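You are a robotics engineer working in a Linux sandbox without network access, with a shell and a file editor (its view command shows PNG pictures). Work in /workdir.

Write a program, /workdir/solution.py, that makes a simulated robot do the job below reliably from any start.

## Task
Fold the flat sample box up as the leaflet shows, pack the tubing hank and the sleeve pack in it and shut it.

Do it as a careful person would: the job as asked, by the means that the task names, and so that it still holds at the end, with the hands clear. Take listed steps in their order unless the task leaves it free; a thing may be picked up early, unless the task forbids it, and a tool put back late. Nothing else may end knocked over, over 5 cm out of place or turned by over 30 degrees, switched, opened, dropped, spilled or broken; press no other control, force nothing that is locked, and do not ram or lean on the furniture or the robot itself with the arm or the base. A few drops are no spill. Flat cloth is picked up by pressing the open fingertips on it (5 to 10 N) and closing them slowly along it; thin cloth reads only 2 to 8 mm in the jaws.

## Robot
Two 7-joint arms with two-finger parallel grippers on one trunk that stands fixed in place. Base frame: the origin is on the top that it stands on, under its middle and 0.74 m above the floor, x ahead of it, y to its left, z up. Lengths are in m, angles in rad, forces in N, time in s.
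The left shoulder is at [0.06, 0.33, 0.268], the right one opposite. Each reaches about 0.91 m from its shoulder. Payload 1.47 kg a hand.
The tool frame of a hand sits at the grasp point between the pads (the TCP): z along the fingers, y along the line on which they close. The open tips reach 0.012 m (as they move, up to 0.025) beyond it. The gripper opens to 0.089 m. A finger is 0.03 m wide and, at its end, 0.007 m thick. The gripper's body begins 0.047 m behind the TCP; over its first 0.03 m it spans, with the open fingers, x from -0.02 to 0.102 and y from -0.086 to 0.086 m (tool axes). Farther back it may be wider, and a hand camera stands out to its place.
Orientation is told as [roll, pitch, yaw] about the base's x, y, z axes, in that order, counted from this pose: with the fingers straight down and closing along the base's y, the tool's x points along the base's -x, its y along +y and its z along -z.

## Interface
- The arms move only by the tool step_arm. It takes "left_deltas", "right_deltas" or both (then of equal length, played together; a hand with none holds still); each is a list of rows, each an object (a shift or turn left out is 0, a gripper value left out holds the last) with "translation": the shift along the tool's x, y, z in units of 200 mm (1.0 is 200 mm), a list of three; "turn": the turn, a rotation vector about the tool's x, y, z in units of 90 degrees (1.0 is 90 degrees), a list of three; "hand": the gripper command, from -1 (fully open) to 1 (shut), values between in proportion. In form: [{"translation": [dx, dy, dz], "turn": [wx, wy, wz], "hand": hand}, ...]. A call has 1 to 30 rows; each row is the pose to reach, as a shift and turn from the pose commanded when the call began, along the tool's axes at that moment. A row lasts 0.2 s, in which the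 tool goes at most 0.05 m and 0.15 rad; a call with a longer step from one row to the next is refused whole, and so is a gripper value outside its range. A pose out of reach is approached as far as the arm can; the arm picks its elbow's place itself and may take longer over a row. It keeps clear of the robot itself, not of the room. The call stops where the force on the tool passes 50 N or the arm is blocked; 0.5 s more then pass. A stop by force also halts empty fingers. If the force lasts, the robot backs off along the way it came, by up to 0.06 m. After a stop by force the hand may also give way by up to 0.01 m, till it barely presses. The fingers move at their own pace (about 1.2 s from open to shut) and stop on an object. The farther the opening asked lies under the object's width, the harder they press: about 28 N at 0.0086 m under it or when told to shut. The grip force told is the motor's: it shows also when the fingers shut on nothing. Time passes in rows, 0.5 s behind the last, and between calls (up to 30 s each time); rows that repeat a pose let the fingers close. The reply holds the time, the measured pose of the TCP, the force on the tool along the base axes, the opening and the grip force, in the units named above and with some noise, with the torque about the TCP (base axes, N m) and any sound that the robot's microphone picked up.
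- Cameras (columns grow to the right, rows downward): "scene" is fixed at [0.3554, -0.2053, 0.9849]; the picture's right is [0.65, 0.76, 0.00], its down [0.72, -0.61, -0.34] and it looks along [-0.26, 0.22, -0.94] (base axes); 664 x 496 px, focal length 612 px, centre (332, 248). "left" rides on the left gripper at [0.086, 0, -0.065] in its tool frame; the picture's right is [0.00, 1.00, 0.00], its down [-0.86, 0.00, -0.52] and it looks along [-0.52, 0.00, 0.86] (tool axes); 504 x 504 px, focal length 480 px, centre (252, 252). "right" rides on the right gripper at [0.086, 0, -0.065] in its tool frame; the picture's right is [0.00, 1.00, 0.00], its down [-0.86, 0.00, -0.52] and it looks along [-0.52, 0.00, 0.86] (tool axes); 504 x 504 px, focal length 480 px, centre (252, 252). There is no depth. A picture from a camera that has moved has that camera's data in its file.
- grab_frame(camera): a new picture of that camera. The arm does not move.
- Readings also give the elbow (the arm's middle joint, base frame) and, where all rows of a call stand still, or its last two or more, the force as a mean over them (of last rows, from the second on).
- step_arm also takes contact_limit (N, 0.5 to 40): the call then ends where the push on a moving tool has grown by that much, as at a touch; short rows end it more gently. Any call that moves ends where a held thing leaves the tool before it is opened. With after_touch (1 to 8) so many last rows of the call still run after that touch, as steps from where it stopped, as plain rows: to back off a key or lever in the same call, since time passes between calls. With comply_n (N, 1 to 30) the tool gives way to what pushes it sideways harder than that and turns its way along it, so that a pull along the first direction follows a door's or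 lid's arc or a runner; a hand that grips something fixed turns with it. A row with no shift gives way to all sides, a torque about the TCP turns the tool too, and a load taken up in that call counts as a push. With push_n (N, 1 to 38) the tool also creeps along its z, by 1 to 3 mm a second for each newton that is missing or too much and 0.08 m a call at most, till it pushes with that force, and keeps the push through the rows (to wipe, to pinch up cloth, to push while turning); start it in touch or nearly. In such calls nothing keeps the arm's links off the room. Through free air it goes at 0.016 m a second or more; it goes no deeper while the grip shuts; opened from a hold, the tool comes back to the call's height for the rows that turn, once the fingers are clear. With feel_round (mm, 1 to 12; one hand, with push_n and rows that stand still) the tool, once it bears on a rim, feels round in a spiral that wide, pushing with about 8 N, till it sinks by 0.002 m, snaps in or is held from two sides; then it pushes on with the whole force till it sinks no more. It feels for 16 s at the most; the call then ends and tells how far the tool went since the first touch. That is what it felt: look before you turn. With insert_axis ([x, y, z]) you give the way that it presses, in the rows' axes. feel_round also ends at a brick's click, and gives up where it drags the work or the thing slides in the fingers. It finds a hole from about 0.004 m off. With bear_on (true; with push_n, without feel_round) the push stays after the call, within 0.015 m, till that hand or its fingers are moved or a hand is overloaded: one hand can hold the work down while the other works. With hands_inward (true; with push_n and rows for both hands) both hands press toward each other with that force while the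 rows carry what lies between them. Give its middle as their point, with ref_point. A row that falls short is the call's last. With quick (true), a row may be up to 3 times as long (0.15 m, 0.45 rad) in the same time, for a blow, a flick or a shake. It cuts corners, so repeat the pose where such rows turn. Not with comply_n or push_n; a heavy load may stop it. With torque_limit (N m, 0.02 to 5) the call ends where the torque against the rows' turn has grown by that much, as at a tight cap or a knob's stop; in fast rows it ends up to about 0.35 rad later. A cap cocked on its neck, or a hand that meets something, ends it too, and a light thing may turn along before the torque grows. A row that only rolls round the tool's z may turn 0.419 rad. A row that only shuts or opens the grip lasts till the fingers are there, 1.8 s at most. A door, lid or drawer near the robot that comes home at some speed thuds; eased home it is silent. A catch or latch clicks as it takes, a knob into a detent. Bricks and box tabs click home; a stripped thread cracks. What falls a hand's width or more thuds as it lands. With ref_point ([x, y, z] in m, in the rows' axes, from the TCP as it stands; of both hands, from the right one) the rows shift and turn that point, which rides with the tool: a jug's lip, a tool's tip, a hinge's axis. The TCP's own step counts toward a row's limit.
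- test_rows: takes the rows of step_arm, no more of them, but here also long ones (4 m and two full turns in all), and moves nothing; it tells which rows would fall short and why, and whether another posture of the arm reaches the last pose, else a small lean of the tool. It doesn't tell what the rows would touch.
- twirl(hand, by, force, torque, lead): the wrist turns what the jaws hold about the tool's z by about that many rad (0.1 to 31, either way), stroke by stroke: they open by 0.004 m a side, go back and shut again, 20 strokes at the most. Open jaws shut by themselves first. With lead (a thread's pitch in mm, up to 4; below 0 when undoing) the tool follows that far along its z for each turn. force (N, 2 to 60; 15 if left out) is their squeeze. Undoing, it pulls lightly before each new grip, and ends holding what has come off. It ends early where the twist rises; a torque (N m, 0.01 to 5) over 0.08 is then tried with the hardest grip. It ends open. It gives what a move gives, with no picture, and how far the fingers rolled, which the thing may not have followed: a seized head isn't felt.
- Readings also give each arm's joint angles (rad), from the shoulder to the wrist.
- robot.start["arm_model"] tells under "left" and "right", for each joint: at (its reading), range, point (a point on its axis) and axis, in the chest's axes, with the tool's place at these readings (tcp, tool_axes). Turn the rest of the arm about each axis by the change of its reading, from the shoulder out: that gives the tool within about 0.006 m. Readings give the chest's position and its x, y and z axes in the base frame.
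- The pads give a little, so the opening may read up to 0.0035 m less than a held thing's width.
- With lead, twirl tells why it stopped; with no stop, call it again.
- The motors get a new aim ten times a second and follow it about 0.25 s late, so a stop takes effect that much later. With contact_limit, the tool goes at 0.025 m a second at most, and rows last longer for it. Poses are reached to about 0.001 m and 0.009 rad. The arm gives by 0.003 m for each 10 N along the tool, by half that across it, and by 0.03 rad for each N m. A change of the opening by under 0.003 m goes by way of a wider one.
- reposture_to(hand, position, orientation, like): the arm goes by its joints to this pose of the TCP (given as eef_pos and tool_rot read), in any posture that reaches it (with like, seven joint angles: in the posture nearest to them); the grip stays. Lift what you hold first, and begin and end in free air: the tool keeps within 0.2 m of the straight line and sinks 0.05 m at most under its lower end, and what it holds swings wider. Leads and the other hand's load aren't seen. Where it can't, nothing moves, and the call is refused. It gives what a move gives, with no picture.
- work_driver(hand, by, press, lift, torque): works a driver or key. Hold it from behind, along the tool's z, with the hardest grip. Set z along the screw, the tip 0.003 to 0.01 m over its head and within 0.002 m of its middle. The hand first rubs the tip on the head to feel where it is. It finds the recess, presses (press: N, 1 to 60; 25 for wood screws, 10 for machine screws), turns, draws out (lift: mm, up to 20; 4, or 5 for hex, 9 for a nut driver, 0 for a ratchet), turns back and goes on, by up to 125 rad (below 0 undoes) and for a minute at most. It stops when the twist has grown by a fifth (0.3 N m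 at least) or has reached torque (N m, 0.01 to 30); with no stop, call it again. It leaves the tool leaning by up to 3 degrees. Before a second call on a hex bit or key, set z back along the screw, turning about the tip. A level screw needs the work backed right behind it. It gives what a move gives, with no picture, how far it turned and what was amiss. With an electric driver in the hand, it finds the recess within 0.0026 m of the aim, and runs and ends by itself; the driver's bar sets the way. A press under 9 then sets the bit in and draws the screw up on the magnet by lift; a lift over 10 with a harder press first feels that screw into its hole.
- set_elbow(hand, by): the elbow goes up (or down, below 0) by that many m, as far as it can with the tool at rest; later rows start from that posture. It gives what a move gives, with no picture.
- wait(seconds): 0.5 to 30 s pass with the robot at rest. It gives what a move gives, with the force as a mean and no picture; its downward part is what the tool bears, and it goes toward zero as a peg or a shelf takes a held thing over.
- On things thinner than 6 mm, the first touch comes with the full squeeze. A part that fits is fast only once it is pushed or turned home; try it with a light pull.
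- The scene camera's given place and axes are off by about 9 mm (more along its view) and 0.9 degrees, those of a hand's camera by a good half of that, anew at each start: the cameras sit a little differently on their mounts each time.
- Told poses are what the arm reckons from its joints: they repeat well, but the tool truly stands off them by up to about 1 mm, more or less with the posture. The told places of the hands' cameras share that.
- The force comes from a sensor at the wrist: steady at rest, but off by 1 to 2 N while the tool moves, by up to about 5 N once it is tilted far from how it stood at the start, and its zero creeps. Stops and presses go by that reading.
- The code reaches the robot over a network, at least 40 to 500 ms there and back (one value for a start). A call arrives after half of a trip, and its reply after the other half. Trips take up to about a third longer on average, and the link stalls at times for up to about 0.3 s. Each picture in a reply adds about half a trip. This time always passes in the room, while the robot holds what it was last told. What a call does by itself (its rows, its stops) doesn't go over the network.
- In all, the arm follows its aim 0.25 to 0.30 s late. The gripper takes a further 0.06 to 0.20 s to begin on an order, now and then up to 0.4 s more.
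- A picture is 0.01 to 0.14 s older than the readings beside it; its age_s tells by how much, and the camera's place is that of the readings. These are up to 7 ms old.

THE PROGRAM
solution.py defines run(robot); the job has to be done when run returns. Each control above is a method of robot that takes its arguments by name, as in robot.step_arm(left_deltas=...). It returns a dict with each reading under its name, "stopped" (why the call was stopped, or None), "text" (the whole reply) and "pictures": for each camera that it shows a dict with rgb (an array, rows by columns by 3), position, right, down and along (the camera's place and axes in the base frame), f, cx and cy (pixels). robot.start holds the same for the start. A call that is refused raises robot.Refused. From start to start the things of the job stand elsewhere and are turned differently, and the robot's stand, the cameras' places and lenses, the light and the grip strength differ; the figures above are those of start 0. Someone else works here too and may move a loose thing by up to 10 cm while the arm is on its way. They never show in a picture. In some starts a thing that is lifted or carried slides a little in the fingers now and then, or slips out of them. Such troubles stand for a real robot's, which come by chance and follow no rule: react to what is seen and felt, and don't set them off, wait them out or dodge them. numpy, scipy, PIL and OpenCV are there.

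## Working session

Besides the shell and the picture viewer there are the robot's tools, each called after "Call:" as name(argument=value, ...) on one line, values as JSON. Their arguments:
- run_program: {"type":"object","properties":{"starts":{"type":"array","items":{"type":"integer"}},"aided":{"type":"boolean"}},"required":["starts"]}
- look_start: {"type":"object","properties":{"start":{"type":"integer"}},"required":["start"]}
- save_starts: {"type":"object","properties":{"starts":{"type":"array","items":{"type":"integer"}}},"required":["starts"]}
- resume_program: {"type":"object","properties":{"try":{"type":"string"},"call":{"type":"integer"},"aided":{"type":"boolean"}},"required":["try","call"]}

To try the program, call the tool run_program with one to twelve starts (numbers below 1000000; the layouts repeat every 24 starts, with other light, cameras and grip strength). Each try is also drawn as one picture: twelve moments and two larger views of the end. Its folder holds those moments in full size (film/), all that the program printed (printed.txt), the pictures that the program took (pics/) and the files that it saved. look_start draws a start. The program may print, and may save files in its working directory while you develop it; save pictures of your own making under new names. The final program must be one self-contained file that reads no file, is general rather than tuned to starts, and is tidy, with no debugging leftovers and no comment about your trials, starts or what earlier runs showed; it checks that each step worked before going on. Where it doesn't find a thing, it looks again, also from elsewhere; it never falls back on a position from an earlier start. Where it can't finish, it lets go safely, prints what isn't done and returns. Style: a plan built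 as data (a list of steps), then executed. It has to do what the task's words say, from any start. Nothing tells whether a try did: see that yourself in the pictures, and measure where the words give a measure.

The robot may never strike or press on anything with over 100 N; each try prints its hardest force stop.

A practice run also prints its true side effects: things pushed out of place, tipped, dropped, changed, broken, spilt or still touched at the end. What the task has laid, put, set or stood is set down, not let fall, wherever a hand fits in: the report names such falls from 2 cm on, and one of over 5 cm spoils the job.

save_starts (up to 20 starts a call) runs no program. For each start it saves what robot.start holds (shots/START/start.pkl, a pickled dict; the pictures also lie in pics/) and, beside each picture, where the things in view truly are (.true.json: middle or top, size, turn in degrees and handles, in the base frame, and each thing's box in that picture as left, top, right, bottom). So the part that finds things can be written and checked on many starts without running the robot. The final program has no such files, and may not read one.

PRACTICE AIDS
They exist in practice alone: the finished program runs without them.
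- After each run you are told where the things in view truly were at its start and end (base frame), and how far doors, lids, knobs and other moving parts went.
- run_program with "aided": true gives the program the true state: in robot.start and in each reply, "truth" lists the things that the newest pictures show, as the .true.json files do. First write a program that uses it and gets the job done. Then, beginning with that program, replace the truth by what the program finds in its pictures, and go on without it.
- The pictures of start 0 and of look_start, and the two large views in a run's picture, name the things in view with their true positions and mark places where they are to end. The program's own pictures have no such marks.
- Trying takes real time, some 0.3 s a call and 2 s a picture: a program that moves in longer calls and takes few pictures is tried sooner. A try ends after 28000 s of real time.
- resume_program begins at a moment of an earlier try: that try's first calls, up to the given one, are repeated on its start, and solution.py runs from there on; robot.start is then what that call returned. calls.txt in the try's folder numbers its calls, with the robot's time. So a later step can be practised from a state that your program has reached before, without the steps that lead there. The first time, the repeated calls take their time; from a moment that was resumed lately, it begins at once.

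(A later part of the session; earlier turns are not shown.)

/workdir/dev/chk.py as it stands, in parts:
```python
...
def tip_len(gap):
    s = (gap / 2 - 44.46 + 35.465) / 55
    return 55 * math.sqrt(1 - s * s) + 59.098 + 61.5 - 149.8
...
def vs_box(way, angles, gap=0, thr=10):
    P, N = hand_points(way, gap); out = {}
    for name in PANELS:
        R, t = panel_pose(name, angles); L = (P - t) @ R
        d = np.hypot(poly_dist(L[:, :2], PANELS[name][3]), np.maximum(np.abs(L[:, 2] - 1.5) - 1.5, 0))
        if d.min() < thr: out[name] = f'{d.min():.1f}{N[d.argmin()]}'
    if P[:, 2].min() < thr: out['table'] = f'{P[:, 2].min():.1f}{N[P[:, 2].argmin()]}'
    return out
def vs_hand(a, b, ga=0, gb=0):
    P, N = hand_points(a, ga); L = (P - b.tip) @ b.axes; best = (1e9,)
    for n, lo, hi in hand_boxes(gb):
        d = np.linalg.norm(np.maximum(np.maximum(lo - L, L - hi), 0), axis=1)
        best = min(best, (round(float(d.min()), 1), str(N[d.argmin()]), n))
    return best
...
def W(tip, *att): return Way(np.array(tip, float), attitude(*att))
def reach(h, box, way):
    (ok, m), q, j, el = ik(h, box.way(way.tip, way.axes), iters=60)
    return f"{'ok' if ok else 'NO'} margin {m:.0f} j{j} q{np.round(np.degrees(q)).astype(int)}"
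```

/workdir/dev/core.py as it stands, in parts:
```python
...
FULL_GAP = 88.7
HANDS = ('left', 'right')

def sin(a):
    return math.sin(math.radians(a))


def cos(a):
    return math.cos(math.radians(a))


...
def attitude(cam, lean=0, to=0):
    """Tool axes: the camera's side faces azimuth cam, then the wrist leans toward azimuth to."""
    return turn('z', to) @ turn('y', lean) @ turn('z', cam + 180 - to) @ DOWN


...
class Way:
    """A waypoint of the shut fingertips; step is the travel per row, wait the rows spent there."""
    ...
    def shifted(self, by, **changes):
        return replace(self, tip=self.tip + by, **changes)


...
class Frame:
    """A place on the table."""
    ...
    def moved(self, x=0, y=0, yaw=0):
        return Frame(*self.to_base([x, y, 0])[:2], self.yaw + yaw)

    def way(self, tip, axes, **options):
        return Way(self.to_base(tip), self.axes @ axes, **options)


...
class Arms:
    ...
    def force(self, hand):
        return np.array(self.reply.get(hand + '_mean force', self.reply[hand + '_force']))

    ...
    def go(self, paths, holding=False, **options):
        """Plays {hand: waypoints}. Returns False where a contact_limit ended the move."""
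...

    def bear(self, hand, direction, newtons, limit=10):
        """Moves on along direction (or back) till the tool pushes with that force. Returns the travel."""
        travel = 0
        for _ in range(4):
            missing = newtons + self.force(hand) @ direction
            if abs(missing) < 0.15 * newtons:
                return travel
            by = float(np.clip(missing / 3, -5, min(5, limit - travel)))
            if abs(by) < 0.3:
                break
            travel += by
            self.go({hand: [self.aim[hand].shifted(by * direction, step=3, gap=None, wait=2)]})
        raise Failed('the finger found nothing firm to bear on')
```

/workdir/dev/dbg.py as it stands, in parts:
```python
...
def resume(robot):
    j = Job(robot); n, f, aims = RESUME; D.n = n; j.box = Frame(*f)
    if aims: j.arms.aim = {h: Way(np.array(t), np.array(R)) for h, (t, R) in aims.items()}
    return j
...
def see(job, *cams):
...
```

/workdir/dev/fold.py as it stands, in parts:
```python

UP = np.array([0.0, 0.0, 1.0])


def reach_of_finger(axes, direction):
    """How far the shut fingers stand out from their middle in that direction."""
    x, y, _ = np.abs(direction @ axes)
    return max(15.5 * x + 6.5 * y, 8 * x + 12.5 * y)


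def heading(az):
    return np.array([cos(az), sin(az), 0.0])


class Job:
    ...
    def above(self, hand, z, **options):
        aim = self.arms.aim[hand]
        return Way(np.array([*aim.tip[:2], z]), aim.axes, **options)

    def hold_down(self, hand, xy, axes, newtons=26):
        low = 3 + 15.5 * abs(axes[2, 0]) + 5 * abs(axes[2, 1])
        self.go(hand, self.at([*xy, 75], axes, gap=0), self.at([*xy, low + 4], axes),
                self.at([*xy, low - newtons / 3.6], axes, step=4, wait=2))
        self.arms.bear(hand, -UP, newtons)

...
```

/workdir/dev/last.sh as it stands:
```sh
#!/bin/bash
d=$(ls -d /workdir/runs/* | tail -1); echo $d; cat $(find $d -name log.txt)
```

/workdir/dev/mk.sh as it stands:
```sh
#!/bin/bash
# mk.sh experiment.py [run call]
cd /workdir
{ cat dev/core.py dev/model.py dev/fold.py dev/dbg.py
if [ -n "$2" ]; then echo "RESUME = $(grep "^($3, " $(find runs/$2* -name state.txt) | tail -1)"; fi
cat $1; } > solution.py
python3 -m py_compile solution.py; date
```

View /workdir/tmp/lay.png

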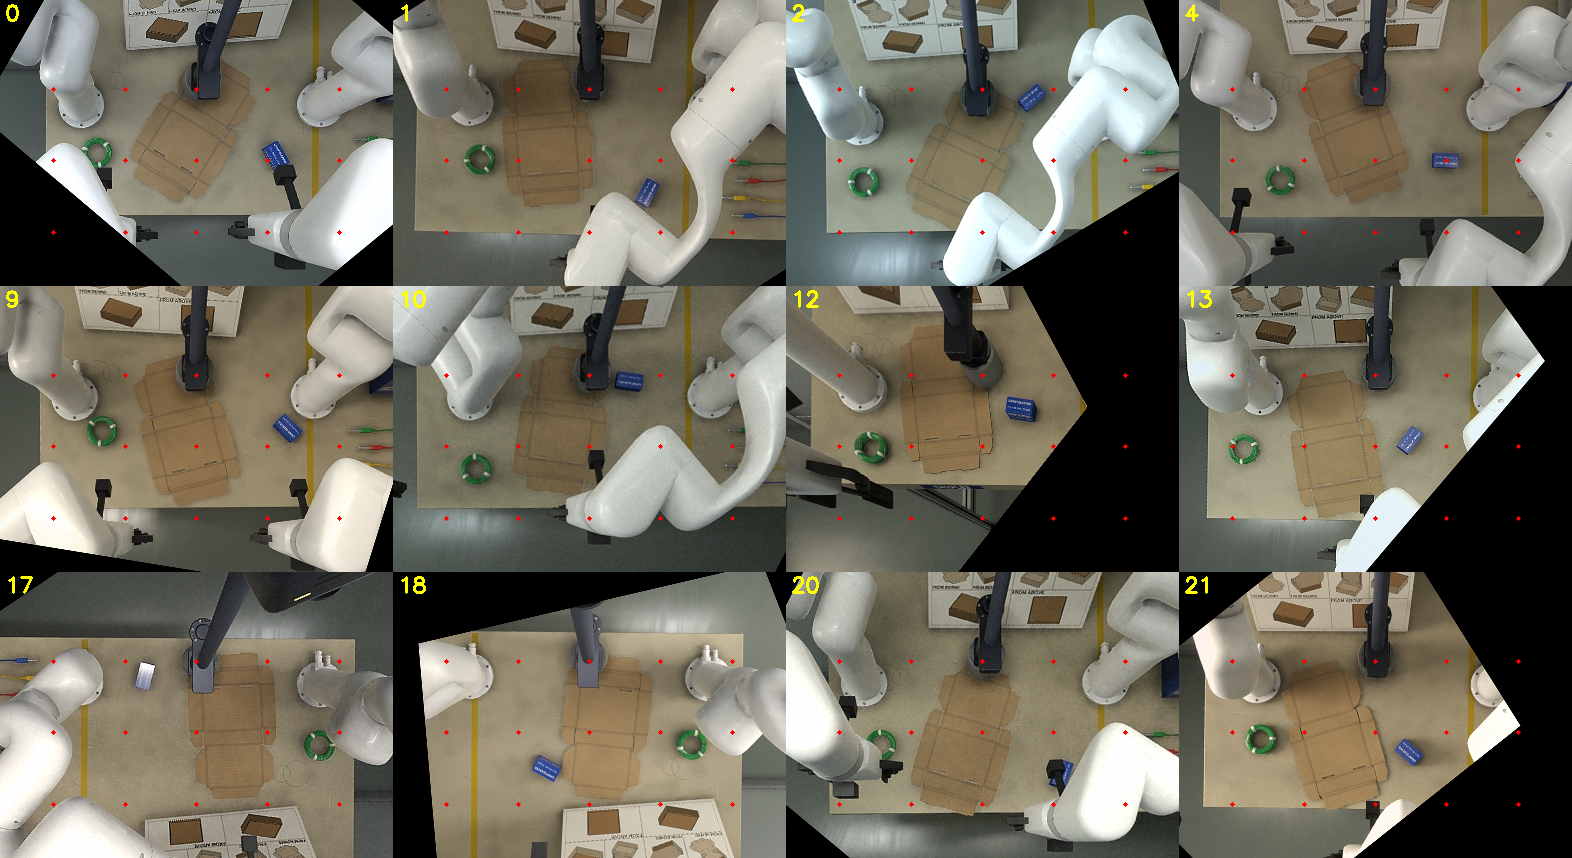

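```bash
cd /workdir
python3 - <<'E'
import re
s=open('dev/core.py').read()
s=s.replace("""        for _ in range(4):
            missing = newtons + self.force(hand) @ direction
            if abs(missing) < 0.15 * newtons:
                return travel
            by = float(np.clip(missing / 3, -5, min(5, limit - travel)))""","""        for _ in range(6):
            missing = newtons + self.force(hand) @ direction
            if abs(missing) < 0.15 * newtons:
                return travel
            stiffness = 1.8 + 1.7 * abs(direction[2])
            by = float(np.clip(missing / stiffness, -5, min(5, limit - travel)))""").replace("limit=10","limit=14")
open('dev/core.py','w').write(s)
E
cat > dev/x5.py <<'E'
def lift_front(j, hand='left'):
    axes = attitude(-75); out = heading(-90); half = reach_of_finger(axes, out); outward = j.box.axes @ out; L = 41
    at = lambda u, z, **o: j.at(out * (64 + u + half) + UP * z, axes, **o)
    j.go(hand, at(L + 35, 60, gap=0), at(L + 35, 8), at(L + 30, 0, step=6), at(L - 9, 0, step=6, wait=2))
    r = L - 9 - j.arms.bear(hand, -outward, 15)
    j.go(hand, *[at(r * cos(a), r * sin(a), step=4) for a in range(5, 51, 5)]); see(j, hand)
    j.go(hand, at(L + 2, r * sin(50) - 6, step=12), at(L + 2, 4, step=12), at(L - 8, 6, step=6), *[at(L * cos(a) - 3, np.clip(L * sin(a) - 10, 6, 26), step=6) for a in range(30, 81, 10)], at(0, 26, step=4, wait=2)); see(j, hand)
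    j.go(hand, at(50, 26, step=15), at(60, 70))
def straddle(j, y, z, lean, gap, x=0, cam=0, **o):
    e = np.array([0, cos(lean), sin(lean)])
    return j.at(np.array([x, y, z]) + gap / 2 * e, attitude(cam, lean, -90), gap=gap, **o)
def run(robot):
    j = resume(robot); a = j.arms; A = attitude
    a.bear('right', -UP, 26)
    lift_front(j); see(j, 'left')
E
sh dev/mk.sh dev/x5.py 029 56
python3 - <<'E'
import sys; sys.path.insert(0,'/workdir/dev')
from chk import *
def S(y,z,lean,gap,x=0,cam=0):
    e = np.array([0, cos(lean), sin(lean)])
    return Way(np.array([x, y, z]) + gap / 2 * e, attitude(cam, lean, -90))
def tl(g): return tip_len(0)-tip_len(g)
print([round(tl(g),1) for g in (0,10,20,30,40,50,60,70,88)])
ang={'right side':72,'left side':70,'right front ear':90,'left front ear':90,'right back ear':70,'left back ear':70,'front wall':90,'wall top':90,'inner wall':0}
B=Frame(225,-5,89)
for H in [W((-12,20,6),180,28,150),W((-20,35,6),180,30,130),W((-10,40,3),180,30,90)]:
  print('holder',vs_box(H,ang),reach('right',B,H))
  for y,z,l,g in [(-65.5,20,55,46),(-65.5,20,37,36),(-65.5,20,5,22),(-65.5,15,0,10)]:
    for cam in (0,):
        w=S(y,z,l,g,cam=cam); print(l,cam,vs_hand(w,H,g),reach('left',B,w))
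E
```

```text
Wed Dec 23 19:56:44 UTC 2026
[0.0, -0.6, -0.7, -0.4, 0.4, 1.6, 3.4, 5.8, 11.8]
holder {'floor': '0.0pad', 'left back ear': '2.0knuckle', 'table': '-1.8pad'} ok margin 19 j4 q[ -8 -40  99 162 123  24  72]
55 0 (25.0, 'pad', 'knuckle') ok margin 65 j7 q[ 43  39  -7 100  32  91 110]
37 0 (28.2, 'knuckle', 'body2') ok margin 60 j7 q[ 47  25  -4 116  27  70 115]
5 0 (4.3, 'body', 'body2') ok margin 46 j4 q[-46 -47 100 135  62  60 100]
0 0 (0.6, 'body2', 'body') ok margin 45 j2 q[-41 -71  93 136  78  75  94]
holder {'floor': '0.0pad', 'left back ear': '1.1knuckle', 'table': '-1.5pad'} ok margin 20 j4 q[  26   -3   41  161 -116   13  -88]
55 0 (51.1, 'pad', 'knuckle') ok margin 65 j7 q[ 43  39  -7 100  32  91 110]
37 0 (52.6, 'stem', 'knuckle') ok margin 60 j7 q[ 47  25  -4 116  27  70 115]
5 0 (13.4, 'knuckle', 'knuckle') ok margin 46 j4 q[-46 -47 100 135  62  60 100]
0 0 (17.6, 'knuckle', 'knuckle') ok margin 45 j2 q[-41 -71  93 136  78  75  94]
holder {'floor': '0.0pad', 'back wall': '8.4stem', 'table': '-0.3pad'} ok margin 28 j4 q[  5 -80 103 153  76  51 133]
55 0 (62.2, 'pad', 'knuckle') ok margin 65 j7 q[ 43  39  -7 100  32  91 110]
37 0 (60.4, 'stem', 'knuckle') ok margin 60 j7 q[ 47  25  -4 116  27  70 115]
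5 0 (23.6, 'knuckle', 'knuckle') ok margin 46 j4 q[-46 -47 100 135  62  60 100]
0 0 (28.7, 'knuckle', 'knuckle') ok margin 45 j2 q[-41 -71  93 136  78  75  94]
```

Call:
resume_program(try="runs/029_start3", call=56, aided=true)

```text
start 3: the program ran to its end; ended at 157 s after 8 calls; force stops 0; side effects: flat box is still touched; picture: runs/030_start3/film.png
truly, at the start (base frame, m): flat sample box middle [0.197, -0.048, 0.002], turned 94.0 degrees; tubing hank middle [0.203, -0.279, 0.009], turned -18.0 degrees; flat sample box inside top [0.195, -0.048, 0.003], turned 94.0 degrees; sleeve pack middle [0.032, 0.187, 0.013], turned 43.0 degrees; flat sample box right front ear middle [0.276, 0.058, 0.002], turned to -0.0 degrees (shut 90.0, open 0.0); flat sample box inner wall middle [0.326, -0.04, 0.002], turned to 0.0 degrees (shut 90.0, open 0.0); flat sample box wall top middle [0.304, -0.041, 0.002], turned to -0.0 degrees (shut 90.0, open 0.0); flat sample box front wall middle [0.281, -0.043, 0.002], turned to -0.0 degrees (shut 90.0, open 0.0); flat sample box right side middle [0.191, 0.053, 0.002], turned to 0.0 degrees (shut 90.0, open 0.0); flat sample box left front ear middle [0.288, -0.144, 0.002], turned to -0.0 degrees (shut 90.0, open 0.0); flat sample box right back ear middle [0.108, 0.047, 0.002], turned to 0.0 degrees (shut 90.0, open 0.0); flat sample box left side middle [0.203, -0.149, 0.002], turned to 0.0 degrees (shut 90.0, open 0.0); flat sample box back wall middle [0.113, -0.053, 0.002], turned to -0.0 degrees (shut 90.0, open 0.0); flat sample box left back ear middle [0.121, -0.154, 0.002], turned to 0.0 degrees (shut 90.0, open 0.0)
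truly, at the end (base frame, m): flat sample box middle [0.222, -0.002, 0.001], turned 90.0 degrees; tubing hank middle [0.203, -0.279, 0.009], turned -18.0 degrees; flat sample box inside top [0.221, -0.002, 0.003], turned 90.0 degrees; sleeve pack middle [0.032, 0.187, 0.013], turned 43.0 degrees; flat sample box inner wall middle [0.316, -0.002, 0.053], turned to 1.2 degrees (shut 90.0, open 0.0); flat sample box back wall middle [0.139, -0.003, 0.002], turned to 0.2 degrees (shut 90.0, open 0.0); flat sample box left side middle [0.223, -0.091, 0.02], turned to 67.2 degrees (shut 90.0, open 0.0); flat sample box wall top middle [0.316, -0.002, 0.031], turned to 46.3 degrees (shut 90.0, open 0.0); flat sample box right back ear middle [0.154, 0.067, 0.027], turned to 71.2 degrees (shut 90.0, open 0.0); flat sample box front wall middle [0.301, -0.002, 0.015], turned to 41.4 degrees (shut 90.0, open 0.0); flat sample box left front ear middle [0.292, -0.07, 0.028], turned to 69.0 degrees (shut 90.0, open 0.0); flat sample box right side middle [0.222, 0.087, 0.02], turned to 67.3 degrees (shut 90.0, open 0.0); flat sample box right front ear middle [0.29, 0.066, 0.028], turned to 71.3 degrees (shut 90.0, open 0.0); flat sample box lid middle [0.06, -0.003, 0.002], turned to 0.0 degrees (shut 90.0, open 0.0); flat sample box left lid wing middle [0.058, -0.094, 0.002], turned to 0.0 degrees (shut 90.0, open 0.0); flat sample box right lid wing middle [0.057, 0.088, 0.002], turned to 0.0 degrees (shut 90.0, open 0.0)
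truly, parts that move: flat sample box right front ear turns from 90 (shut) to 0 (open) degrees: -0 at the start, -0 to 92.3 on the way, 71.3 at the end; flat sample box inner wall turns from 90 (shut) to 0 (open) degrees: 0 at the start, 0 to 14.5 on the way, 1.2 at the end; flat sample box wall top turns from 90 (shut) to 0 (open) degrees: -0 at the start, -0 to 99.2 on the way, 46.3 at the end; flat sample box front wall turns from 90 (shut) to 0 (open) degrees: -0 at the start, -0 to 83 on the way, 41.4 at the end; flat sample box right side turns from 90 (shut) to 0 (open) degrees: 0 at the start, 0 to 71.8 on the way, 67.3 at the end; flat sample box left front ear turns from 90 (shut) to 0 (open) degrees: -0 at the start, -0 to 92.4 on the way, 69 at the end; flat sample box right back ear turns from 90 (shut) to 0 (open) degrees: 0 at the start, 0 to 71.3 on the way, 71.2 at the end; flat sample box left side turns from 90 (shut) to 0 (open) degrees: 0 at the start, 0 to 69.3 on the way, 67.2 at the end
```

```bash
cd /workdir; sh dev/last.sh
```

```text
/workdir/runs/030_start3
#57 145s | l [0.2 -119.  2. ] e[0.2 -6.4 2. ] F[1.3 -10.4 1.1] g0.0
#58 146s | l [1.1 -117.4 2.2] e[1.1 -7.3 2.2] F[2.2 -12.8 0.7] g0.0
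#59 149s | l [0.7 -106. 25.7] e[0.7 -6.4 3.1] F[3.2 -10.9 4.8] g0.0
#60 SEE BW=0 FW=44 IW=2 LBE=69 LFE=69 LID=0 LS=69 LW=0 RBE=71 RFE=71 RS=72 WT=58 box=([2.0, 3.0, 1.0], 1, 0)
#61 154s | l [-0.9 -82.6 27.8] e[-0.9 -2. 1.8] F[0.8 -4.3 1.7] g0.0
#62 SEE BW=0 FW=83 IW=1 LBE=69 LFE=92 LID=0 LS=67 LW=0 RBE=71 RFE=92 RS=67 WT=46 box=([3.0, 3.0, 1.0], 1, 0)
#63 157s | l [-1. -139.7 70.5] e[-1. 0.9 0.5] F[0. -0.3 -0.8] g0.0
#64 SEE BW=0 FW=41 IW=1 LBE=69 LFE=69 LID=0 LS=67 LW=0 RBE=71 RFE=71 RS=67 WT=46 box=([3.0, 3.0, 1.0], 1, 0)
```

```bash
cd /workdir; cat > dev/x6.py <<'E'
def straddle(j, y, z, lean, gap, x=0, cam=0, **o):
    e = np.array([0, cos(lean), sin(lean)])
    return j.at(np.array([x, y, z]) + gap / 2 * e, attitude(cam, lean, -90), gap=gap, **o)
def run(robot):
    j = resume(robot); a = j.arms; A = attitude
    j.go('right', j.above('right', 40))
    j.hold_down('right', (-10, 42), A(180, 30, 90), 15)
    j.box = see(j, 'left')
    S = lambda *p, **o: straddle(j, *p, **o)
    j.go('left', S(-150, 70, 0, 70), S(-135, 40, 50, 70), S(-115, 14, 50, 70), S(-92, 14, 50, 70, step=8), S(-75, 18, 52, 62, step=5), S(-65.5, 20, 55, 56, step=4, wait=2)); see(j, 'left')
    j.go('left', S(-65.5, 20, 50, 44, step=3, wait=2), S(-65.5, 20, 37, 36, step=2, wait=2)); see(j, 'left')
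    j.go('left', S(-65.5, 20, 20, 30, step=2, wait=2)); see(j, 'left')
    j.go('left', S(-65.5, 18, 5, 24, step=2, wait=2)); see(j, 'left')
    j.go('left', S(-65.5, 14, 0, 16, step=2, wait=3)); see(j, 'left')
E
sh dev/mk.sh dev/x6.py 030 64
```

```text
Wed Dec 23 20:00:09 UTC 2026
```

Call:
resume_program(try="runs/030_start3", call=64, aided=true)

```text
start 3: the program crashed; ended at 161 s after 2 calls; force stops 0; side effects: none; picture: runs/031_start3/film.png
truly, at the start (base frame, m): flat sample box middle [0.197, -0.048, 0.002], turned 94.0 degrees; tubing hank middle [0.203, -0.279, 0.009], turned -18.0 degrees; flat sample box inside top [0.195, -0.048, 0.003], turned 94.0 degrees; sleeve pack middle [0.032, 0.187, 0.013], turned 43.0 degrees; flat sample box right front ear middle [0.276, 0.058, 0.002], turned to -0.0 degrees (shut 90.0, open 0.0); flat sample box inner wall middle [0.326, -0.04, 0.002], turned to 0.0 degrees (shut 90.0, open 0.0); flat sample box wall top middle [0.304, -0.041, 0.002], turned to -0.0 degrees (shut 90.0, open 0.0); flat sample box front wall middle [0.281, -0.043, 0.002], turned to -0.0 degrees (shut 90.0, open 0.0); flat sample box right side middle [0.191, 0.053, 0.002], turned to 0.0 degrees (shut 90.0, open 0.0); flat sample box left front ear middle [0.288, -0.144, 0.002], turned to -0.0 degrees (shut 90.0, open 0.0); flat sample box right back ear middle [0.108, 0.047, 0.002], turned to 0.0 degrees (shut 90.0, open 0.0); flat sample box left side middle [0.203, -0.149, 0.002], turned to 0.0 degrees (shut 90.0, open 0.0); flat sample box back wall middle [0.113, -0.053, 0.002], turned to -0.0 degrees (shut 90.0, open 0.0); flat sample box left back ear middle [0.121, -0.154, 0.002], turned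 to 0.0 degrees (shut 90.0, open 0.0)
truly, at the end (base frame, m): flat sample box middle [0.223, -0.004, 0.002], turned 90.0 degrees; tubing hank middle [0.203, -0.279, 0.009], turned -18.0 degrees; flat sample box inside top [0.222, -0.004, 0.003], turned 90.0 degrees; sleeve pack middle [0.032, 0.187, 0.013], turned 43.0 degrees; flat sample box inner wall middle [0.317, -0.003, 0.053], turned to 1.2 degrees (shut 90.0, open 0.0); flat sample box wall top middle [0.317, -0.003, 0.031], turned to 46.3 degrees (shut 90.0, open 0.0); flat sample box left back ear middle [0.155, -0.074, 0.027], turned to 68.7 degrees (shut 90.0, open 0.0); flat sample box back wall middle [0.14, -0.004, 0.002], turned to 0.0 degrees (shut 90.0, open 0.0); flat sample box front wall middle [0.302, -0.004, 0.015], turned to 41.3 degrees (shut 90.0, open 0.0); flat sample box right back ear middle [0.155, 0.066, 0.028], turned to 71.2 degrees (shut 90.0, open 0.0); flat sample box left side middle [0.224, -0.093, 0.02], turned to 67.2 degrees (shut 90.0, open 0.0); flat sample box left front ear middle [0.293, -0.072, 0.028], turned to 69.0 degrees (shut 90.0, open 0.0); flat sample box right front ear middle [0.292, 0.064, 0.028], turned to 71.3 degrees (shut 90.0, open 0.0); flat sample box right side middle [0.223, 0.085, 0.02], turned to 67.3 degrees (shut 90.0, open 0.0); flat sample box lid middle [0.061, -0.004, 0.002], turned to -0.0 degrees (shut 90.0, open 0.0); flat sample box left lid wing middle [0.059, -0.095, 0.002], turned to 0.0 degrees (shut 90.0, open 0.0)
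truly, parts that move: flat sample box right front ear turns from 90 (shut) to 0 (open) degrees: -0 at the start, -0 to 92.3 on the way, 71.3 at the end; flat sample box inner wall turns from 90 (shut) to 0 (open) degrees: 0 at the start, 0 to 4.2 on the way, 1.2 at the end; flat sample box wall top turns from 90 (shut) to 0 (open) degrees: -0 at the start, -0 to 85.2 on the way, 46.3 at the end; flat sample box front wall turns from 90 (shut) to 0 (open) degrees: -0 at the start, -0 to 83 on the way, 41.3 at the end; flat sample box right side turns from 90 (shut) to 0 (open) degrees: 0 at the start, 0 to 71.8 on the way, 67.3 at the end; flat sample box left front ear turns from 90 (shut) to 0 (open) degrees: -0 at the start, -0 to 92.4 on the way, 69 at the end; flat sample box right back ear turns from 90 (shut) to 0 (open) degrees: 0 at the start, 0 to 71.3 on the way, 71.2 at the end; flat sample box left side turns from 90 (shut) to 0 (open) degrees: 0 at the start, 0 to 69.3 on the way, 67.2 at the end
Traceback (most recent call last):
  File "solution.py", line 359, in run
    j.hold_down('right', (-10, 42), A(180, 30, 90), 15)
    ~~~~~~~~~~~^^^^^^^^^^^^^^^^^^^^^^^^^^^^^^^^^^^^^^^^
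  File "solution.py", line 267, in hold_down
    self.go(hand, self.at([*xy, 75], axes, gap=0), self.at([*xy, low + 4], axes),
    ~~~~~~~^^^^^^^^^^^^^^^^^^^^^^^^^^^^^^^^^^^^^^^^^^^^^^^^^^^^^^^^^^^^^^^^^^^^^^
  File "solution.py", line 256, in go
    return self.arms.go({hand: list(ways)}, **options)
           ~~~~~~~~~~~~^^^^^^^^^^^^^^^^^^^^^^^^^^^^^^^
  File "solution.py", line 154, in go
    raise Failed('a move fell short: ' + stopped)
<run_path>.Failed: a move fell short: out of reach
```

```bash
cd /workdir; sh dev/last.sh
```

```text
/workdir/runs/031_start3
#65 159s | r [-11.7 19.7 39.1] e[0.3 -0.3 -0.9] F[0.3 0.3 0.4] g0.0
#66 161s | r [-10.7 33.2 60.5] e[-0.7 -8.8 59.2] F[-0.1 0.3 0.1] g0.0 right hand out of reach, approached as far as the arm can: row 3 (row 3: the arm would meet the robot's body; short by 0.006 m and 0.07 rad)
```

```bash
cd /workdir; sed -i 's/(-10, 42), A(180, 30, 90), 15/(-18, 32), A(180, 30, 145), 15/' dev/x6.py; sh dev/mk.sh dev/x6.py 030 64
```

```text
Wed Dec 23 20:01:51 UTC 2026
```

Call:
resume_program(try="runs/030_start3", call=64, aided=true)

```text
start 3: the program ran to its end; ended at 181 s after 14 calls; force stops 0; side effects: flat box is still touched; flat box front is still touched; flat box inner is still touched; picture: runs/032_start3/film.png
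truly, at the start (base frame, m): flat sample box middle [0.197, -0.048, 0.002], turned 94.0 degrees; tubing hank middle [0.203, -0.279, 0.009], turned -18.0 degrees; flat sample box inside top [0.195, -0.048, 0.003], turned 94.0 degrees; sleeve pack middle [0.032, 0.187, 0.013], turned 43.0 degrees; flat sample box right front ear middle [0.276, 0.058, 0.002], turned to -0.0 degrees (shut 90.0, open 0.0); flat sample box inner wall middle [0.326, -0.04, 0.002], turned to 0.0 degrees (shut 90.0, open 0.0); flat sample box wall top middle [0.304, -0.041, 0.002], turned to -0.0 degrees (shut 90.0, open 0.0); flat sample box front wall middle [0.281, -0.043, 0.002], turned to -0.0 degrees (shut 90.0, open 0.0); flat sample box right side middle [0.191, 0.053, 0.002], turned to 0.0 degrees (shut 90.0, open 0.0); flat sample box left front ear middle [0.288, -0.144, 0.002], turned to -0.0 degrees (shut 90.0, open 0.0); flat sample box right back ear middle [0.108, 0.047, 0.002], turned to 0.0 degrees (shut 90.0, open 0.0); flat sample box left side middle [0.203, -0.149, 0.002], turned to 0.0 degrees (shut 90.0, open 0.0); flat sample box back wall middle [0.113, -0.053, 0.002], turned to -0.0 degrees (shut 90.0, open 0.0); flat sample box left back ear middle [0.121, -0.154, 0.002], turned to 0.0 degrees (shut 90.0, open 0.0)
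truly, at the end (base frame, m): flat sample box middle [0.223, -0.003, 0.001], turned 90.0 degrees; tubing hank middle [0.203, -0.279, 0.009], turned -18.0 degrees; flat sample box inside top [0.221, -0.003, 0.003], turned 90.0 degrees; sleeve pack middle [0.032, 0.187, 0.013], turned 43.0 degrees; flat sample box inner wall middle [0.278, -0.003, 0.046], turned to 11.4 degrees (shut 90.0, open 0.0); flat sample box wall top middle [0.3, -0.003, 0.039], turned to 86.2 degrees (shut 90.0, open 0.0); flat sample box front wall middle [0.295, -0.003, 0.02], turned to 66.3 degrees (shut 90.0, open 0.0); flat sample box left back ear middle [0.154, -0.069, 0.025], turned to 68.7 degrees (shut 90.0, open 0.0); flat sample box back wall middle [0.139, -0.003, 0.002], turned to 0.2 degrees (shut 90.0, open 0.0); flat sample box left front ear middle [0.277, -0.067, 0.026], turned to 107.5 degrees (shut 90.0, open 0.0); flat sample box right front ear middle [0.276, 0.062, 0.026], turned to 109.0 degrees (shut 90.0, open 0.0); flat sample box left side middle [0.223, -0.089, 0.02], turned to 75.1 degrees (shut 90.0, open 0.0); flat sample box right back ear middle [0.155, 0.064, 0.026], turned to 71.2 degrees (shut 90.0, open 0.0); flat sample box right side middle [0.223, 0.084, 0.02], turned to 74.2 degrees (shut 90.0, open 0.0); flat sample box lid middle [0.061, -0.003, 0.002], turned to -0.1 degrees (shut 90.0, open 0.0); flat sample box left lid wing middle [0.058, -0.094, 0.002], turned to 0.0 degrees (shut 90.0, open 0.0)
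truly, parts that move: flat sample box right front ear turns from 90 (shut) to 0 (open) degrees: -0 at the start, -0 to 116.9 on the way, 109 at the end; flat sample box inner wall turns from 90 (shut) to 0 (open) degrees: 0 at the start, 0 to 11.4 on the way, 11.4 at the end; flat sample box wall top turns from 90 (shut) to 0 (open) degrees: -0 at the start, -0 to 86.2 on the way, 86.2 at the end; flat sample box front wall turns from 90 (shut) to 0 (open) degrees: -0 at the start, -0 to 73.5 on the way, 66.3 at the end; flat sample box right side turns from 90 (shut) to 0 (open) degrees: 0 at the start, 0 to 74.4 on the way, 74.2 at the end; flat sample box left front ear turns from 90 (shut) to 0 (open) degrees: -0 at the start, -0 to 115.5 on the way, 107.5 at the end; flat sample box right back ear turns from 90 (shut) to 0 (open) degrees: 0 at the start, 0 to 71.2 on the way, 71.2 at the end; flat sample box left side turns from 90 (shut) to 0 (open) degrees: 0 at the start, 0 to 75.1 on the way, 75.1 at the end
```

```bash
cd /workdir; sh dev/last.sh
```

```text
/workdir/runs/032_start3
#65 158s | r [-12.2 19.9 39.7] e[-0.2 -0.1 -0.3] F[0.2 0.3 0.7] g0.0
#66 161s | r [-17.7 31.2 9.4] e[0.3 -0.8 2.8] F[-1.8 1.4 10.2] g0.0
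#67 163s | r [-17.6 31.2 9.2] e[0.4 -0.8 4. ] F[-3.2 2. 15.7] g0.0
#68 SEE BW=0 FW=41 IW=1 LFE=69 LID=0 LS=67 LW=0 RBE=71 RFE=71 RS=67 RW=0 WT=46 box=([2.0, 2.0, 2.0], 1, 0)
#69 170s | l [-0.5 -52.3 43.3] e[-0.5 -2.9 0.4] F[-0.9 -3.2 2.1] g56.8
#70 SEE BW=0 FW=74 IW=1 LFE=82 LID=0 LS=66 LW=0 RBE=71 RFE=82 RS=66 RW=0 WT=46 box=([0.0, 0.0, 2.0], 0, 0)
#71 173s | l [1.1 -56.3 31. ] e[1.1 -5.2 0.1] F[1.1 -7. 0.8] g46.0
#72 SEE BW=0 FW=56 IW=7 LBE=69 LFE=84 LID=0 LS=69 LW=0 RBE=71 RFE=85 RS=68 WT=83 box=([1.0, 1.0, 2.0], 1, 0)
#73 175s | l [1. -51.1 27.4] e[1. 0.4 2.3] F[2.5 0.6 6.9] g44.7
#74 SEE BW=0 FW=68 IW=10 LBE=69 LFE=105 LID=0 LS=72 LW=0 RBE=71 RFE=106 RS=71 WT=82 box=([1.0, 1.0, 1.0], 1, 0)
#75 178s | l [-0.1 -52.9 22. ] e[-0.1 0.6 3. ] F[2.1 2.4 8.4] g44.5
#76 SEE BW=0 FW=73 IW=11 LFE=116 LID=0 LS=75 LW=0 RBE=71 RFE=117 RS=74 RW=0 WT=83 box=([0.0, 0.0, 1.0], 0, 0)
#77 181s | l [-0.1 -59.7 18.3] e[-0.1 -2.2 4.3] F[3.3 -2.2 9.6] g43.2
#78 SEE BW=0 FW=66 IW=11 LFE=108 LID=0 LS=75 LW=0 RBE=71 RFE=109 RS=74 RW=0 WT=86 box=([0.0, 0.0, 1.0], 0, 0)
```

```bash
cd /workdir; cat > dev/x6.py <<'E'
def straddle(j, y, z, lean, gap, x=0, cam=0, **o):
    e = np.array([0, cos(lean), sin(lean)])
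    return j.at(np.array([x, y, z]) + gap / 2 * e, attitude(cam, lean, -90), gap=gap, **o)
def run(robot):
    j = resume(robot); a = j.arms; A = attitude
    j.box = j.box.moved(1.5, 1.5, 0.7)
    S = lambda *p, **o: straddle(j, *p, 32, **o)
    j.go('left', S(-160, 70, 0), S(-150, 40, 55), S(-125, 21, 55), S(-90, 21, 55, step=8), S(-63, 22, 55, step=4, wait=2)); see(j, 'left')
    j.go('left', S(-63.5, 21, 42, step=2), S(-64, 19, 30, step=2, wait=2)); see(j, 'left')
    j.go('left', S(-64, 17, 20, step=1), S(-64.5, 15, 10, step=1, wait=2)); see(j, 'left')
    j.go('left', S(-65, 10, 0, step=1, wait=2)); see(j, 'left')
    j.go('right', j.above('right', 50), j.at([-60, 30, 70], A(180, 30, 145)))
    j.go('left', j.at([0, -60.5, 10], A(0), gap=0, step=3, wait=4)); see(j, 'left', 'right')
E
sh dev/mk.sh dev/x6.py 032 68
```

```text
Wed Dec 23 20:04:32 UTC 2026
```

Call:
resume_program(try="runs/032_start3", call=68, aided=true)

```text
start 3: the program crashed; ended at 185 s after 10 calls; force stops 0; side effects: flat box front is still touched; flat box inner is still touched; picture: runs/033_start3/film.png
truly, at the start (base frame, m): flat sample box middle [0.197, -0.048, 0.002], turned 94.0 degrees; tubing hank middle [0.203, -0.279, 0.009], turned -18.0 degrees; flat sample box inside top [0.195, -0.048, 0.003], turned 94.0 degrees; sleeve pack middle [0.032, 0.187, 0.013], turned 43.0 degrees; flat sample box right front ear middle [0.276, 0.058, 0.002], turned to -0.0 degrees (shut 90.0, open 0.0); flat sample box inner wall middle [0.326, -0.04, 0.002], turned to 0.0 degrees (shut 90.0, open 0.0); flat sample box wall top middle [0.304, -0.041, 0.002], turned to -0.0 degrees (shut 90.0, open 0.0); flat sample box front wall middle [0.281,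 -0.043, 0.002], turned to -0.0 degrees (shut 90.0, open 0.0); flat sample box right side middle [0.191, 0.053, 0.002], turned to 0.0 degrees (shut 90.0, open 0.0); flat sample box left front ear middle [0.288, -0.144, 0.002], turned to -0.0 degrees (shut 90.0, open 0.0); flat sample box right back ear middle [0.108, 0.047, 0.002], turned to 0.0 degrees (shut 90.0, open 0.0); flat sample box left side middle [0.203, -0.149, 0.002], turned to 0.0 degrees (shut 90.0, open 0.0); flat sample box back wall middle [0.113, -0.053, 0.002], turned to -0.0 degrees (shut 90.0, open 0.0); flat sample box left back ear middle [0.121, -0.154, 0.002], turned to 0.0 degrees (shut 90.0, open 0.0)
truly, at the end (base frame, m): flat sample box middle [0.219, -0.002, 0.002], turned 89.0 degrees; tubing hank middle [0.203, -0.279, 0.009], turned -18.0 degrees; flat sample box inside top [0.217, -0.002, 0.003], turned 89.0 degrees; sleeve pack middle [0.032, 0.187, 0.013], turned 43.0 degrees; flat sample box wall top middle [0.28, -0.003, 0.042], turned to 72.7 degrees (shut 90.0, open 0.0); flat sample box inner wall middle [0.259, -0.003, 0.048], turned to 2.1 degrees (shut 90.0, open 0.0); flat sample box front wall middle [0.283, -0.003, 0.021], turned to 89.1 degrees (shut 90.0, open 0.0); flat sample box left front ear middle [0.269, -0.066, 0.025], turned to 113.3 degrees (shut 90.0, open 0.0); flat sample box right front ear middle [0.27, 0.061, 0.025], turned to 114.8 degrees (shut 90.0, open 0.0); flat sample box left back ear middle [0.149, -0.066, 0.025], turned to 68.7 degrees (shut 90.0, open 0.0); flat sample box left side middle [0.218, -0.088, 0.021], turned to 78.5 degrees (shut 90.0, open 0.0); flat sample box right side middle [0.22, 0.084, 0.021], turned to 77.7 degrees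 (shut 90.0, open 0.0); flat sample box back wall middle [0.135, -0.001, 0.002], turned to 0.0 degrees (shut 90.0, open 0.0); flat sample box right back ear middle [0.152, 0.064, 0.025], turned to 71.2 degrees (shut 90.0, open 0.0); flat sample box left lid wing middle [0.053, -0.092, 0.002], turned to 0.0 degrees (shut 90.0, open 0.0); flat sample box lid middle [0.057, 0.0, 0.002], turned to 0.0 degrees (shut 90.0, open 0.0)
truly, parts that move: flat sample box right front ear turns from 90 (shut) to 0 (open) degrees: -0 at the start, -0 to 130.7 on the way, 114.8 at the end; flat sample box inner wall turns from 90 (shut) to 0 (open) degrees: 0 at the start, 0 to 4 on the way, 2.1 at the end; flat sample box wall top turns from 90 (shut) to 0 (open) degrees: -0 at the start, -0 to 81 on the way, 72.7 at the end; flat sample box front wall turns from 90 (shut) to 0 (open) degrees: -0 at the start, -0 to 97.8 on the way, 89.1 at the end; flat sample box right side turns from 90 (shut) to 0 (open) degrees: 0 at the start, 0 to 79.1 on the way, 77.7 at the end; flat sample box left front ear turns from 90 (shut) to 0 (open) degrees: -0 at the start, -0 to 130.4 on the way, 113.3 at the end; flat sample box right back ear turns from 90 (shut) to 0 (open) degrees: 0 at the start, 0 to 71.2 on the way, 71.2 at the end; flat sample box left side turns from 90 (shut) to 0 (open) degrees: 0 at the start, 0 to 79.5 on the way, 78.5 at the end
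Traceback (most recent call last):
  File "solution.py", line 364, in run
    j.go('right', j.above('right', 50), j.at([-60, 30, 70], A(180, 30, 145)))
    ~~~~^^^^^^^^^^^^^^^^^^^^^^^^^^^^^^^^^^^^^^^^^^^^^^^^^^^^^^^^^^^^^^^^^^^^^
  File "solution.py", line 256, in go
    return self.arms.go({hand: list(ways)}, **options)
           ~~~~~~~~~~~~^^^^^^^^^^^^^^^^^^^^^^^^^^^^^^^
  File "solution.py", line 154, in go
    raise Failed('a move fell short: ' + stopped)
<run_path>.Failed: a move fell short: out of reach
```

```bash
cd /workdir; sh dev/last.sh
```

```text
/workdir/runs/033_start3
#69 170s | l [-0.2 -55.3 36. ] e[-0.2 -1.5 0.9] F[-0.4 -2.3 4. ] g32.5
#70 171s | l [-0.2 -55.3 35.9] e[-0.2 -1.5 0.8] F[-1. -2. 4.4] g32.5
#71 SEE BW=0 FW=91 IW=2 LBE=69 LFE=117 LID=0 LS=71 LW=0 RBE=71 RFE=117 RS=71 WT=64 box=([0.0, -0.0, 2.0], 0, 0)
#72 174s | l [-0.4 -55.3 36.8] e[-0.4 -5.1 9.8] F[4.8 -3.9 24.1] g34.5
#73 SEE BW=0 FW=98 IW=4 LBE=69 LFE=130 LID=0 LS=76 LW=0 RBE=71 RFE=131 RS=76 WT=65 box=([0.0, 1.0, 1.0], 0, 0)
#74 177s | l [-2.9 -53.6 23.7] e[-2.9 -4.8 5.9] F[-1.5 -5.3 9.8] g37.2
#75 SEE BW=0 FW=86 IW=2 LFE=119 LID=0 LS=80 LW=0 RBE=71 RFE=120 RS=79 RW=0 WT=81 box=([0.0, 1.0, 1.0], 0, 0)
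#76 181s | l [-2.7 -53.1 15.1] e[-2.7 -4.1 5.1] F[-0.4 -5.8 7.5] g38.0
#77 SEE BW=0 FW=91 IW=2 LFE=118 LID=0 LS=79 LW=0 RBE=71 RFE=119 RS=79 RW=0 WT=73 box=([0.0, 1.0, 1.0], 0, 0)
#78 185s | r [-50.7 29.5 64.6] e[9.3 -0.5 -5.4] F[0.2 -0.1 0.4] g0.0 right hand out of reach, approached as far as the arm can: row 4 (row 4: the arm would meet the robot's body; short by 0.01 m and 0.0 rad)
```

```bash
cd /workdir
python3 - <<'E'
import sys; sys.path.insert(0,'/workdir/dev')
from chk import *
ang={'right side':72,'left side':70,'right front ear':70,'left front ear':70,'right back ear':70,'left back ear':70,'front wall':0,'wall top':0,'inner wall':0}
B=Frame(225,-5,89)
for cam in (90,-90):
 for l in (25,30):
  H=W((0,-92.5,5),cam,l,180)
  print('holder',cam,l,vs_box(H,ang),reach('right',B,H))
  for x,y,z in [(0,-162,2),(0,-150,28),(35,-128,30)]:
    w=W((x,y,z),-90,l,0); print('   ',vs_hand(w,H),vs_box(w,ang))
E
```

```text
holder 90 25 {'front wall': '0.0pad', 'wall top': '0.0pad', 'inner wall': '2.1pad', 'left front ear': '0.0knuckle', 'table': '2.3pad'} ok margin 44 j4 q[  39   22  -12  137 -106  -27  -39]
    (0.0, 'body2', 'body2') {'inner wall': '0.0pad', 'table': '-0.7pad'}
    (0.0, 'body2', 'body2') {}
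    (0.3, 'knuckle', 'body') {}
holder 90 30 {'front wall': '0.0pad', 'wall top': '0.0pad', 'inner wall': '2.1pad', 'left front ear': '0.0knuckle', 'table': '1.7pad'} ok margin 38 j4 q[ 42  23 -18 143 -88 -33 -60]
    (8.7, 'body2', 'body2') {'inner wall': '0.0pad', 'table': '-1.3pad'}
    (0.5, 'body', 'body2') {}
    (14.0, 'knuckle', 'body') {}
holder -90 25 {'front wall': '0.0pad', 'wall top': '0.0pad', 'inner wall': '2.1pad', 'left front ear': '0.0knuckle', 'table': '2.3pad'} ok margin 34 j4 q[-58 -28 108 147  93  39 -27]
    (0.0, 'body2', 'body2') {'inner wall': '0.0pad', 'table': '-0.7pad'}
    (0.0, 'body2', 'body2') {}
    (0.3, 'knuckle', 'body') {}
holder -90 30 {'front wall': '0.0pad', 'wall top': '0.0pad', 'inner wall': '2.1pad', 'left front ear': '0.0knuckle', 'table': '1.7pad'} ok margin 33 j4 q[ 23  10  26 148  92  14 -39]
    (8.7, 'body2', 'body2') {'inner wall': '0.0pad', 'table': '-1.3pad'}
    (0.5, 'body', 'body2') {}
    (14.0, 'knuckle', 'body') {}
```

```bash
cd /workdir; python3 - <<'E'
s=open('dev/core.py').read()
s=s.replace("def bear(self, hand, direction, newtons, limit=14):","def bear(self, hand, direction, newtons, limit=14, sag=0):")
s=s.replace("shifted(by * direction, step=3","shifted(by * (direction - sag * UP), step=3")
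s=s.replace("HANDS = ('left', 'right')","UP = np.array([0.0, 0.0, 1.0])\nHANDS = ('left', 'right')")
open('dev/core.py','w').write(s)
s=open('dev/fold.py').read()
s=s.replace("UP = np.array([0.0, 0.0, 1.0])\n\n\n","")
open('dev/fold.py','w').write(s)
E
cat > dev/x7.py <<'E'
def lift(j, hand, az, hinge, length, axes, along=0, shift=0, push=16, angle=90, arm=30, sag=0.25, start=6):
    out = heading(az); half = reach_of_finger(axes, out); outward = j.box.axes @ out
    low = 15.5 * abs(axes[2, 0]) + 6.5 * abs(axes[2, 1])
    def at(u, z, s=0, **o): return j.at(out * (hinge + u + half) + heading(az + 90) * (along + s) + UP * (z + low), axes, **o)
    j.go(hand, at(length + start, 70, gap=0), at(length + start, 8), at(length + start - 1, -0.7, step=5), at(length - 1, -0.7, step=6), at(length - 7, -0.7 - 6 * sag, step=3, wait=2))
    r = length - 7 - j.arms.bear(hand, -outward, push, sag=sag); dz = -0.7 - (length - 1 - r) * sag
    j.go(hand, *[at(r * cos(a), r * sin(a) + dz * (1 - a / 60), step=4) for a in range(4, 54, 4)]); see(j, hand)
    ways = [at(length + start, r * sin(52), step=15), at(length + start, 1.5, shift, step=20), at(length - 4, 1.5, shift, step=6)]
    for a in np.linspace(10, min(angle, 90), 11):
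        ways.append(at(length * cos(a) + 1.5 * sin(a) - 4 + a / 30, np.clip(length * sin(a) - 7, 1.5, arm), shift, step=7))
    j.go(hand, *ways[:-1], replace(ways[-1], wait=2)); see(j, hand)
    j.go(hand, at(length, arm, shift, step=15), at(length + 5, 75, shift))
def straddle(j, y, z, lean, gap, x=0, cam=0, **o):
    e = np.array([0, cos(lean), sin(lean)])
    return j.at(np.array([x, y, z]) + gap / 2 * e, attitude(cam, lean, -90), gap=gap, **o)
def run(robot):
    j = resume(robot); a = j.arms; A = attitude
    j.box = see(j, 'left')
    j.go('left', j.at([40, -190, 80], A(-90, 38, 0)))
    j.go('right', j.at([15, -70, 90], A(-90, 22, 180)))
    j.hold_down('right', (15, -92.5), A(-90, 22, 180), 26)
    lift(j, 'left', -90, 110.1, 36.4, A(-90, 38, 0), along=12, shift=30, push=16, arm=27); see(j, 'left')
    j.go('right', j.above('right', 80))
    j.hold_down('right', (-12, 20), A(180, 28, 150), 28)
    lift(j, 'left', -90, 64, 47.6, A(-75), along=-8, push=14, angle=80, start=35); j.box = see(j, 'left')
E
python3 - <<'E'
import sys; sys.path.insert(0,'/workdir/dev')
from chk import *
ang={'right side':72,'left side':70,'right front ear':70,'left front ear':70,'right back ear':70,'left back ear':70,'front wall':0,'wall top':0,'inner wall':0}
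B=Frame(225,-5,89)
H=W((15,-92.5,5),-90,22,180)
print('holder',vs_box(H,ang),reach('right',B,H))
for x,y,z in [(12,-162,4),(12,-148,30),(42,-127,31)]:
    w=W((x,y,z),-90,38,0); print('   ',vs_hand(w,H),vs_box(w,ang),reach('left',B,w))
E
sh dev/mk.sh dev/x7.py 029 42
```

```text
holder {'front wall': '0.0pad', 'wall top': '0.0pad', 'inner wall': '2.1pad', 'left front ear': '0.0knuckle', 'table': '2.6pad'} ok margin 37 j4 q[-56 -32 108 144  90  41 -19]
    (5.6, 'body2', 'body2') {'inner wall': '0.0pad', 'table': '-0.0pad'} ok margin 42 j4 q[ 34  17   2 139  90  30 -48]
    (0.0, 'body', 'body2') {} ok margin 38 j4 q[ 65  12 -28 143  89  35 -43]
    (6.0, 'knuckle', 'body') {} ok margin 32 j4 q[ 70   7 -35 149  89  34 -46]
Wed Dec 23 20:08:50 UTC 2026
```

```bash
cd /workdir; python3 - <<'E'
import sys; sys.path.insert(0,'/workdir/dev')
from chk import *
ang={'right side':72,'left side':70,'right front ear':70,'left front ear':70,'right back ear':70,'left back ear':70,'front wall':0,'wall top':0,'inner wall':0}
B=Frame(225,-5,89)
for hx,hl,ll in [(35,30,38),(35,35,35),(38,38,35)]:
  H=W((hx,-92.5,5),-90,hl,180)
  print('holder',hx,hl,vs_box(H,ang),reach('right',B,H))
  for x,y,z in [(hx,-162,4),(hx,-148,30),(hx+25,-127,31)]:
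    w=W((x,y,z),-90,ll,0); print('   ',vs_hand(w,H),vs_box(w,ang),reach('left',B,w))
E
```

```text
holder 35 30 {'front wall': '0.0pad', 'wall top': '0.0pad', 'inner wall': '2.1pad', 'right front ear': '2.7pad', 'left front ear': '0.0body', 'table': '1.7pad'} ok margin 43 j4 q[ 49  26 -20 138 -88 -33 126]
    (19.0, 'knuckle', 'cam') {'inner wall': '0.0pad', 'table': '-0.0pad'} ok margin 39 j4 q[ 38  15  -5 142  89  33 -50]
    (4.6, 'body', 'body2') {} ok margin 36 j4 q[ 73  11 -40 145  88  38 -45]
    (15.9, 'knuckle', 'body') {} ok margin 30 j4 q[ 72   5 -41 151  87  35 -47]
holder 35 35 {'front wall': '0.0pad', 'wall top': '0.0pad', 'inner wall': '2.1pad', 'right front ear': '3.6pad', 'left front ear': '0.0knuckle', 'table': '1.3pad'} ok margin 40 j4 q[ -8  26  60 141 107   2 -61]
    (21.4, 'knuckle', 'cam') {'inner wall': '0.0pad', 'table': '0.3pad'} ok margin 40 j4 q[ 58  16 -24 141  88  34 -45]
    (9.6, 'body', 'body2') {} ok margin 36 j4 q[-79 -20 113 145  90  45 -41]
    (19.1, 'knuckle', 'body') {} ok margin 31 j4 q[-67 -18 100 150  90  46 -43]
holder 38 38 {'front wall': '0.0pad', 'wall top': '0.0pad', 'inner wall': '2.1pad', 'right front ear': '1.7pad', 'left front ear': '0.0knuckle', 'table': '1.0pad'} ok margin 40 j4 q[ -7  25  57 141 112   6 -68]
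    (25.3, 'knuckle', 'cam') {'inner wall': '0.0pad', 'table': '0.3pad'} ok margin 40 j4 q[ 58  16 -24 141  88  35 -46]
    (14.0, 'knuckle', 'body2') {} ok margin 36 j4 q[-79 -20 112 145  90  45 -41]
    (23.0, 'knuckle', 'body') {} ok margin 30 j4 q[-67 -18 100 151  90  46 -43]
```

```bash
cd /workdir; python3 - <<'E'
s=open('dev/x7.py').read()
a=s.index("    j.go('left', j.at([40, -190"); b=s.index("    j.go('right', j.above('right', 80))")
s=s[:a]+"""    j.go('left', j.at([60, -190, 80], A(-90, 36, 0)))
    H = A(-90, 35, 180)
    j.go('right', j.at([20, -70, 90], H), j.at([35, -102, 70], H), j.at([35, -102, 14], H), j.at([35, -92.5, 12], H, step=5), j.at([35, -92.5, 0], H, step=4, wait=2))
    a.bear('right', -UP, 26)
    lift(j, 'left', -90, 110.1, 36.4, A(-90, 36, 0), along=32, shift=25, push=16, arm=27); see(j, 'left')
    j.go('right', j.at([35, -97, 14], H))
"""+s[b:]
open('dev/x7.py','w').write(s)
E
sh dev/mk.sh dev/x7.py 029 42
```

```text
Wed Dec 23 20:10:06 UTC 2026
```

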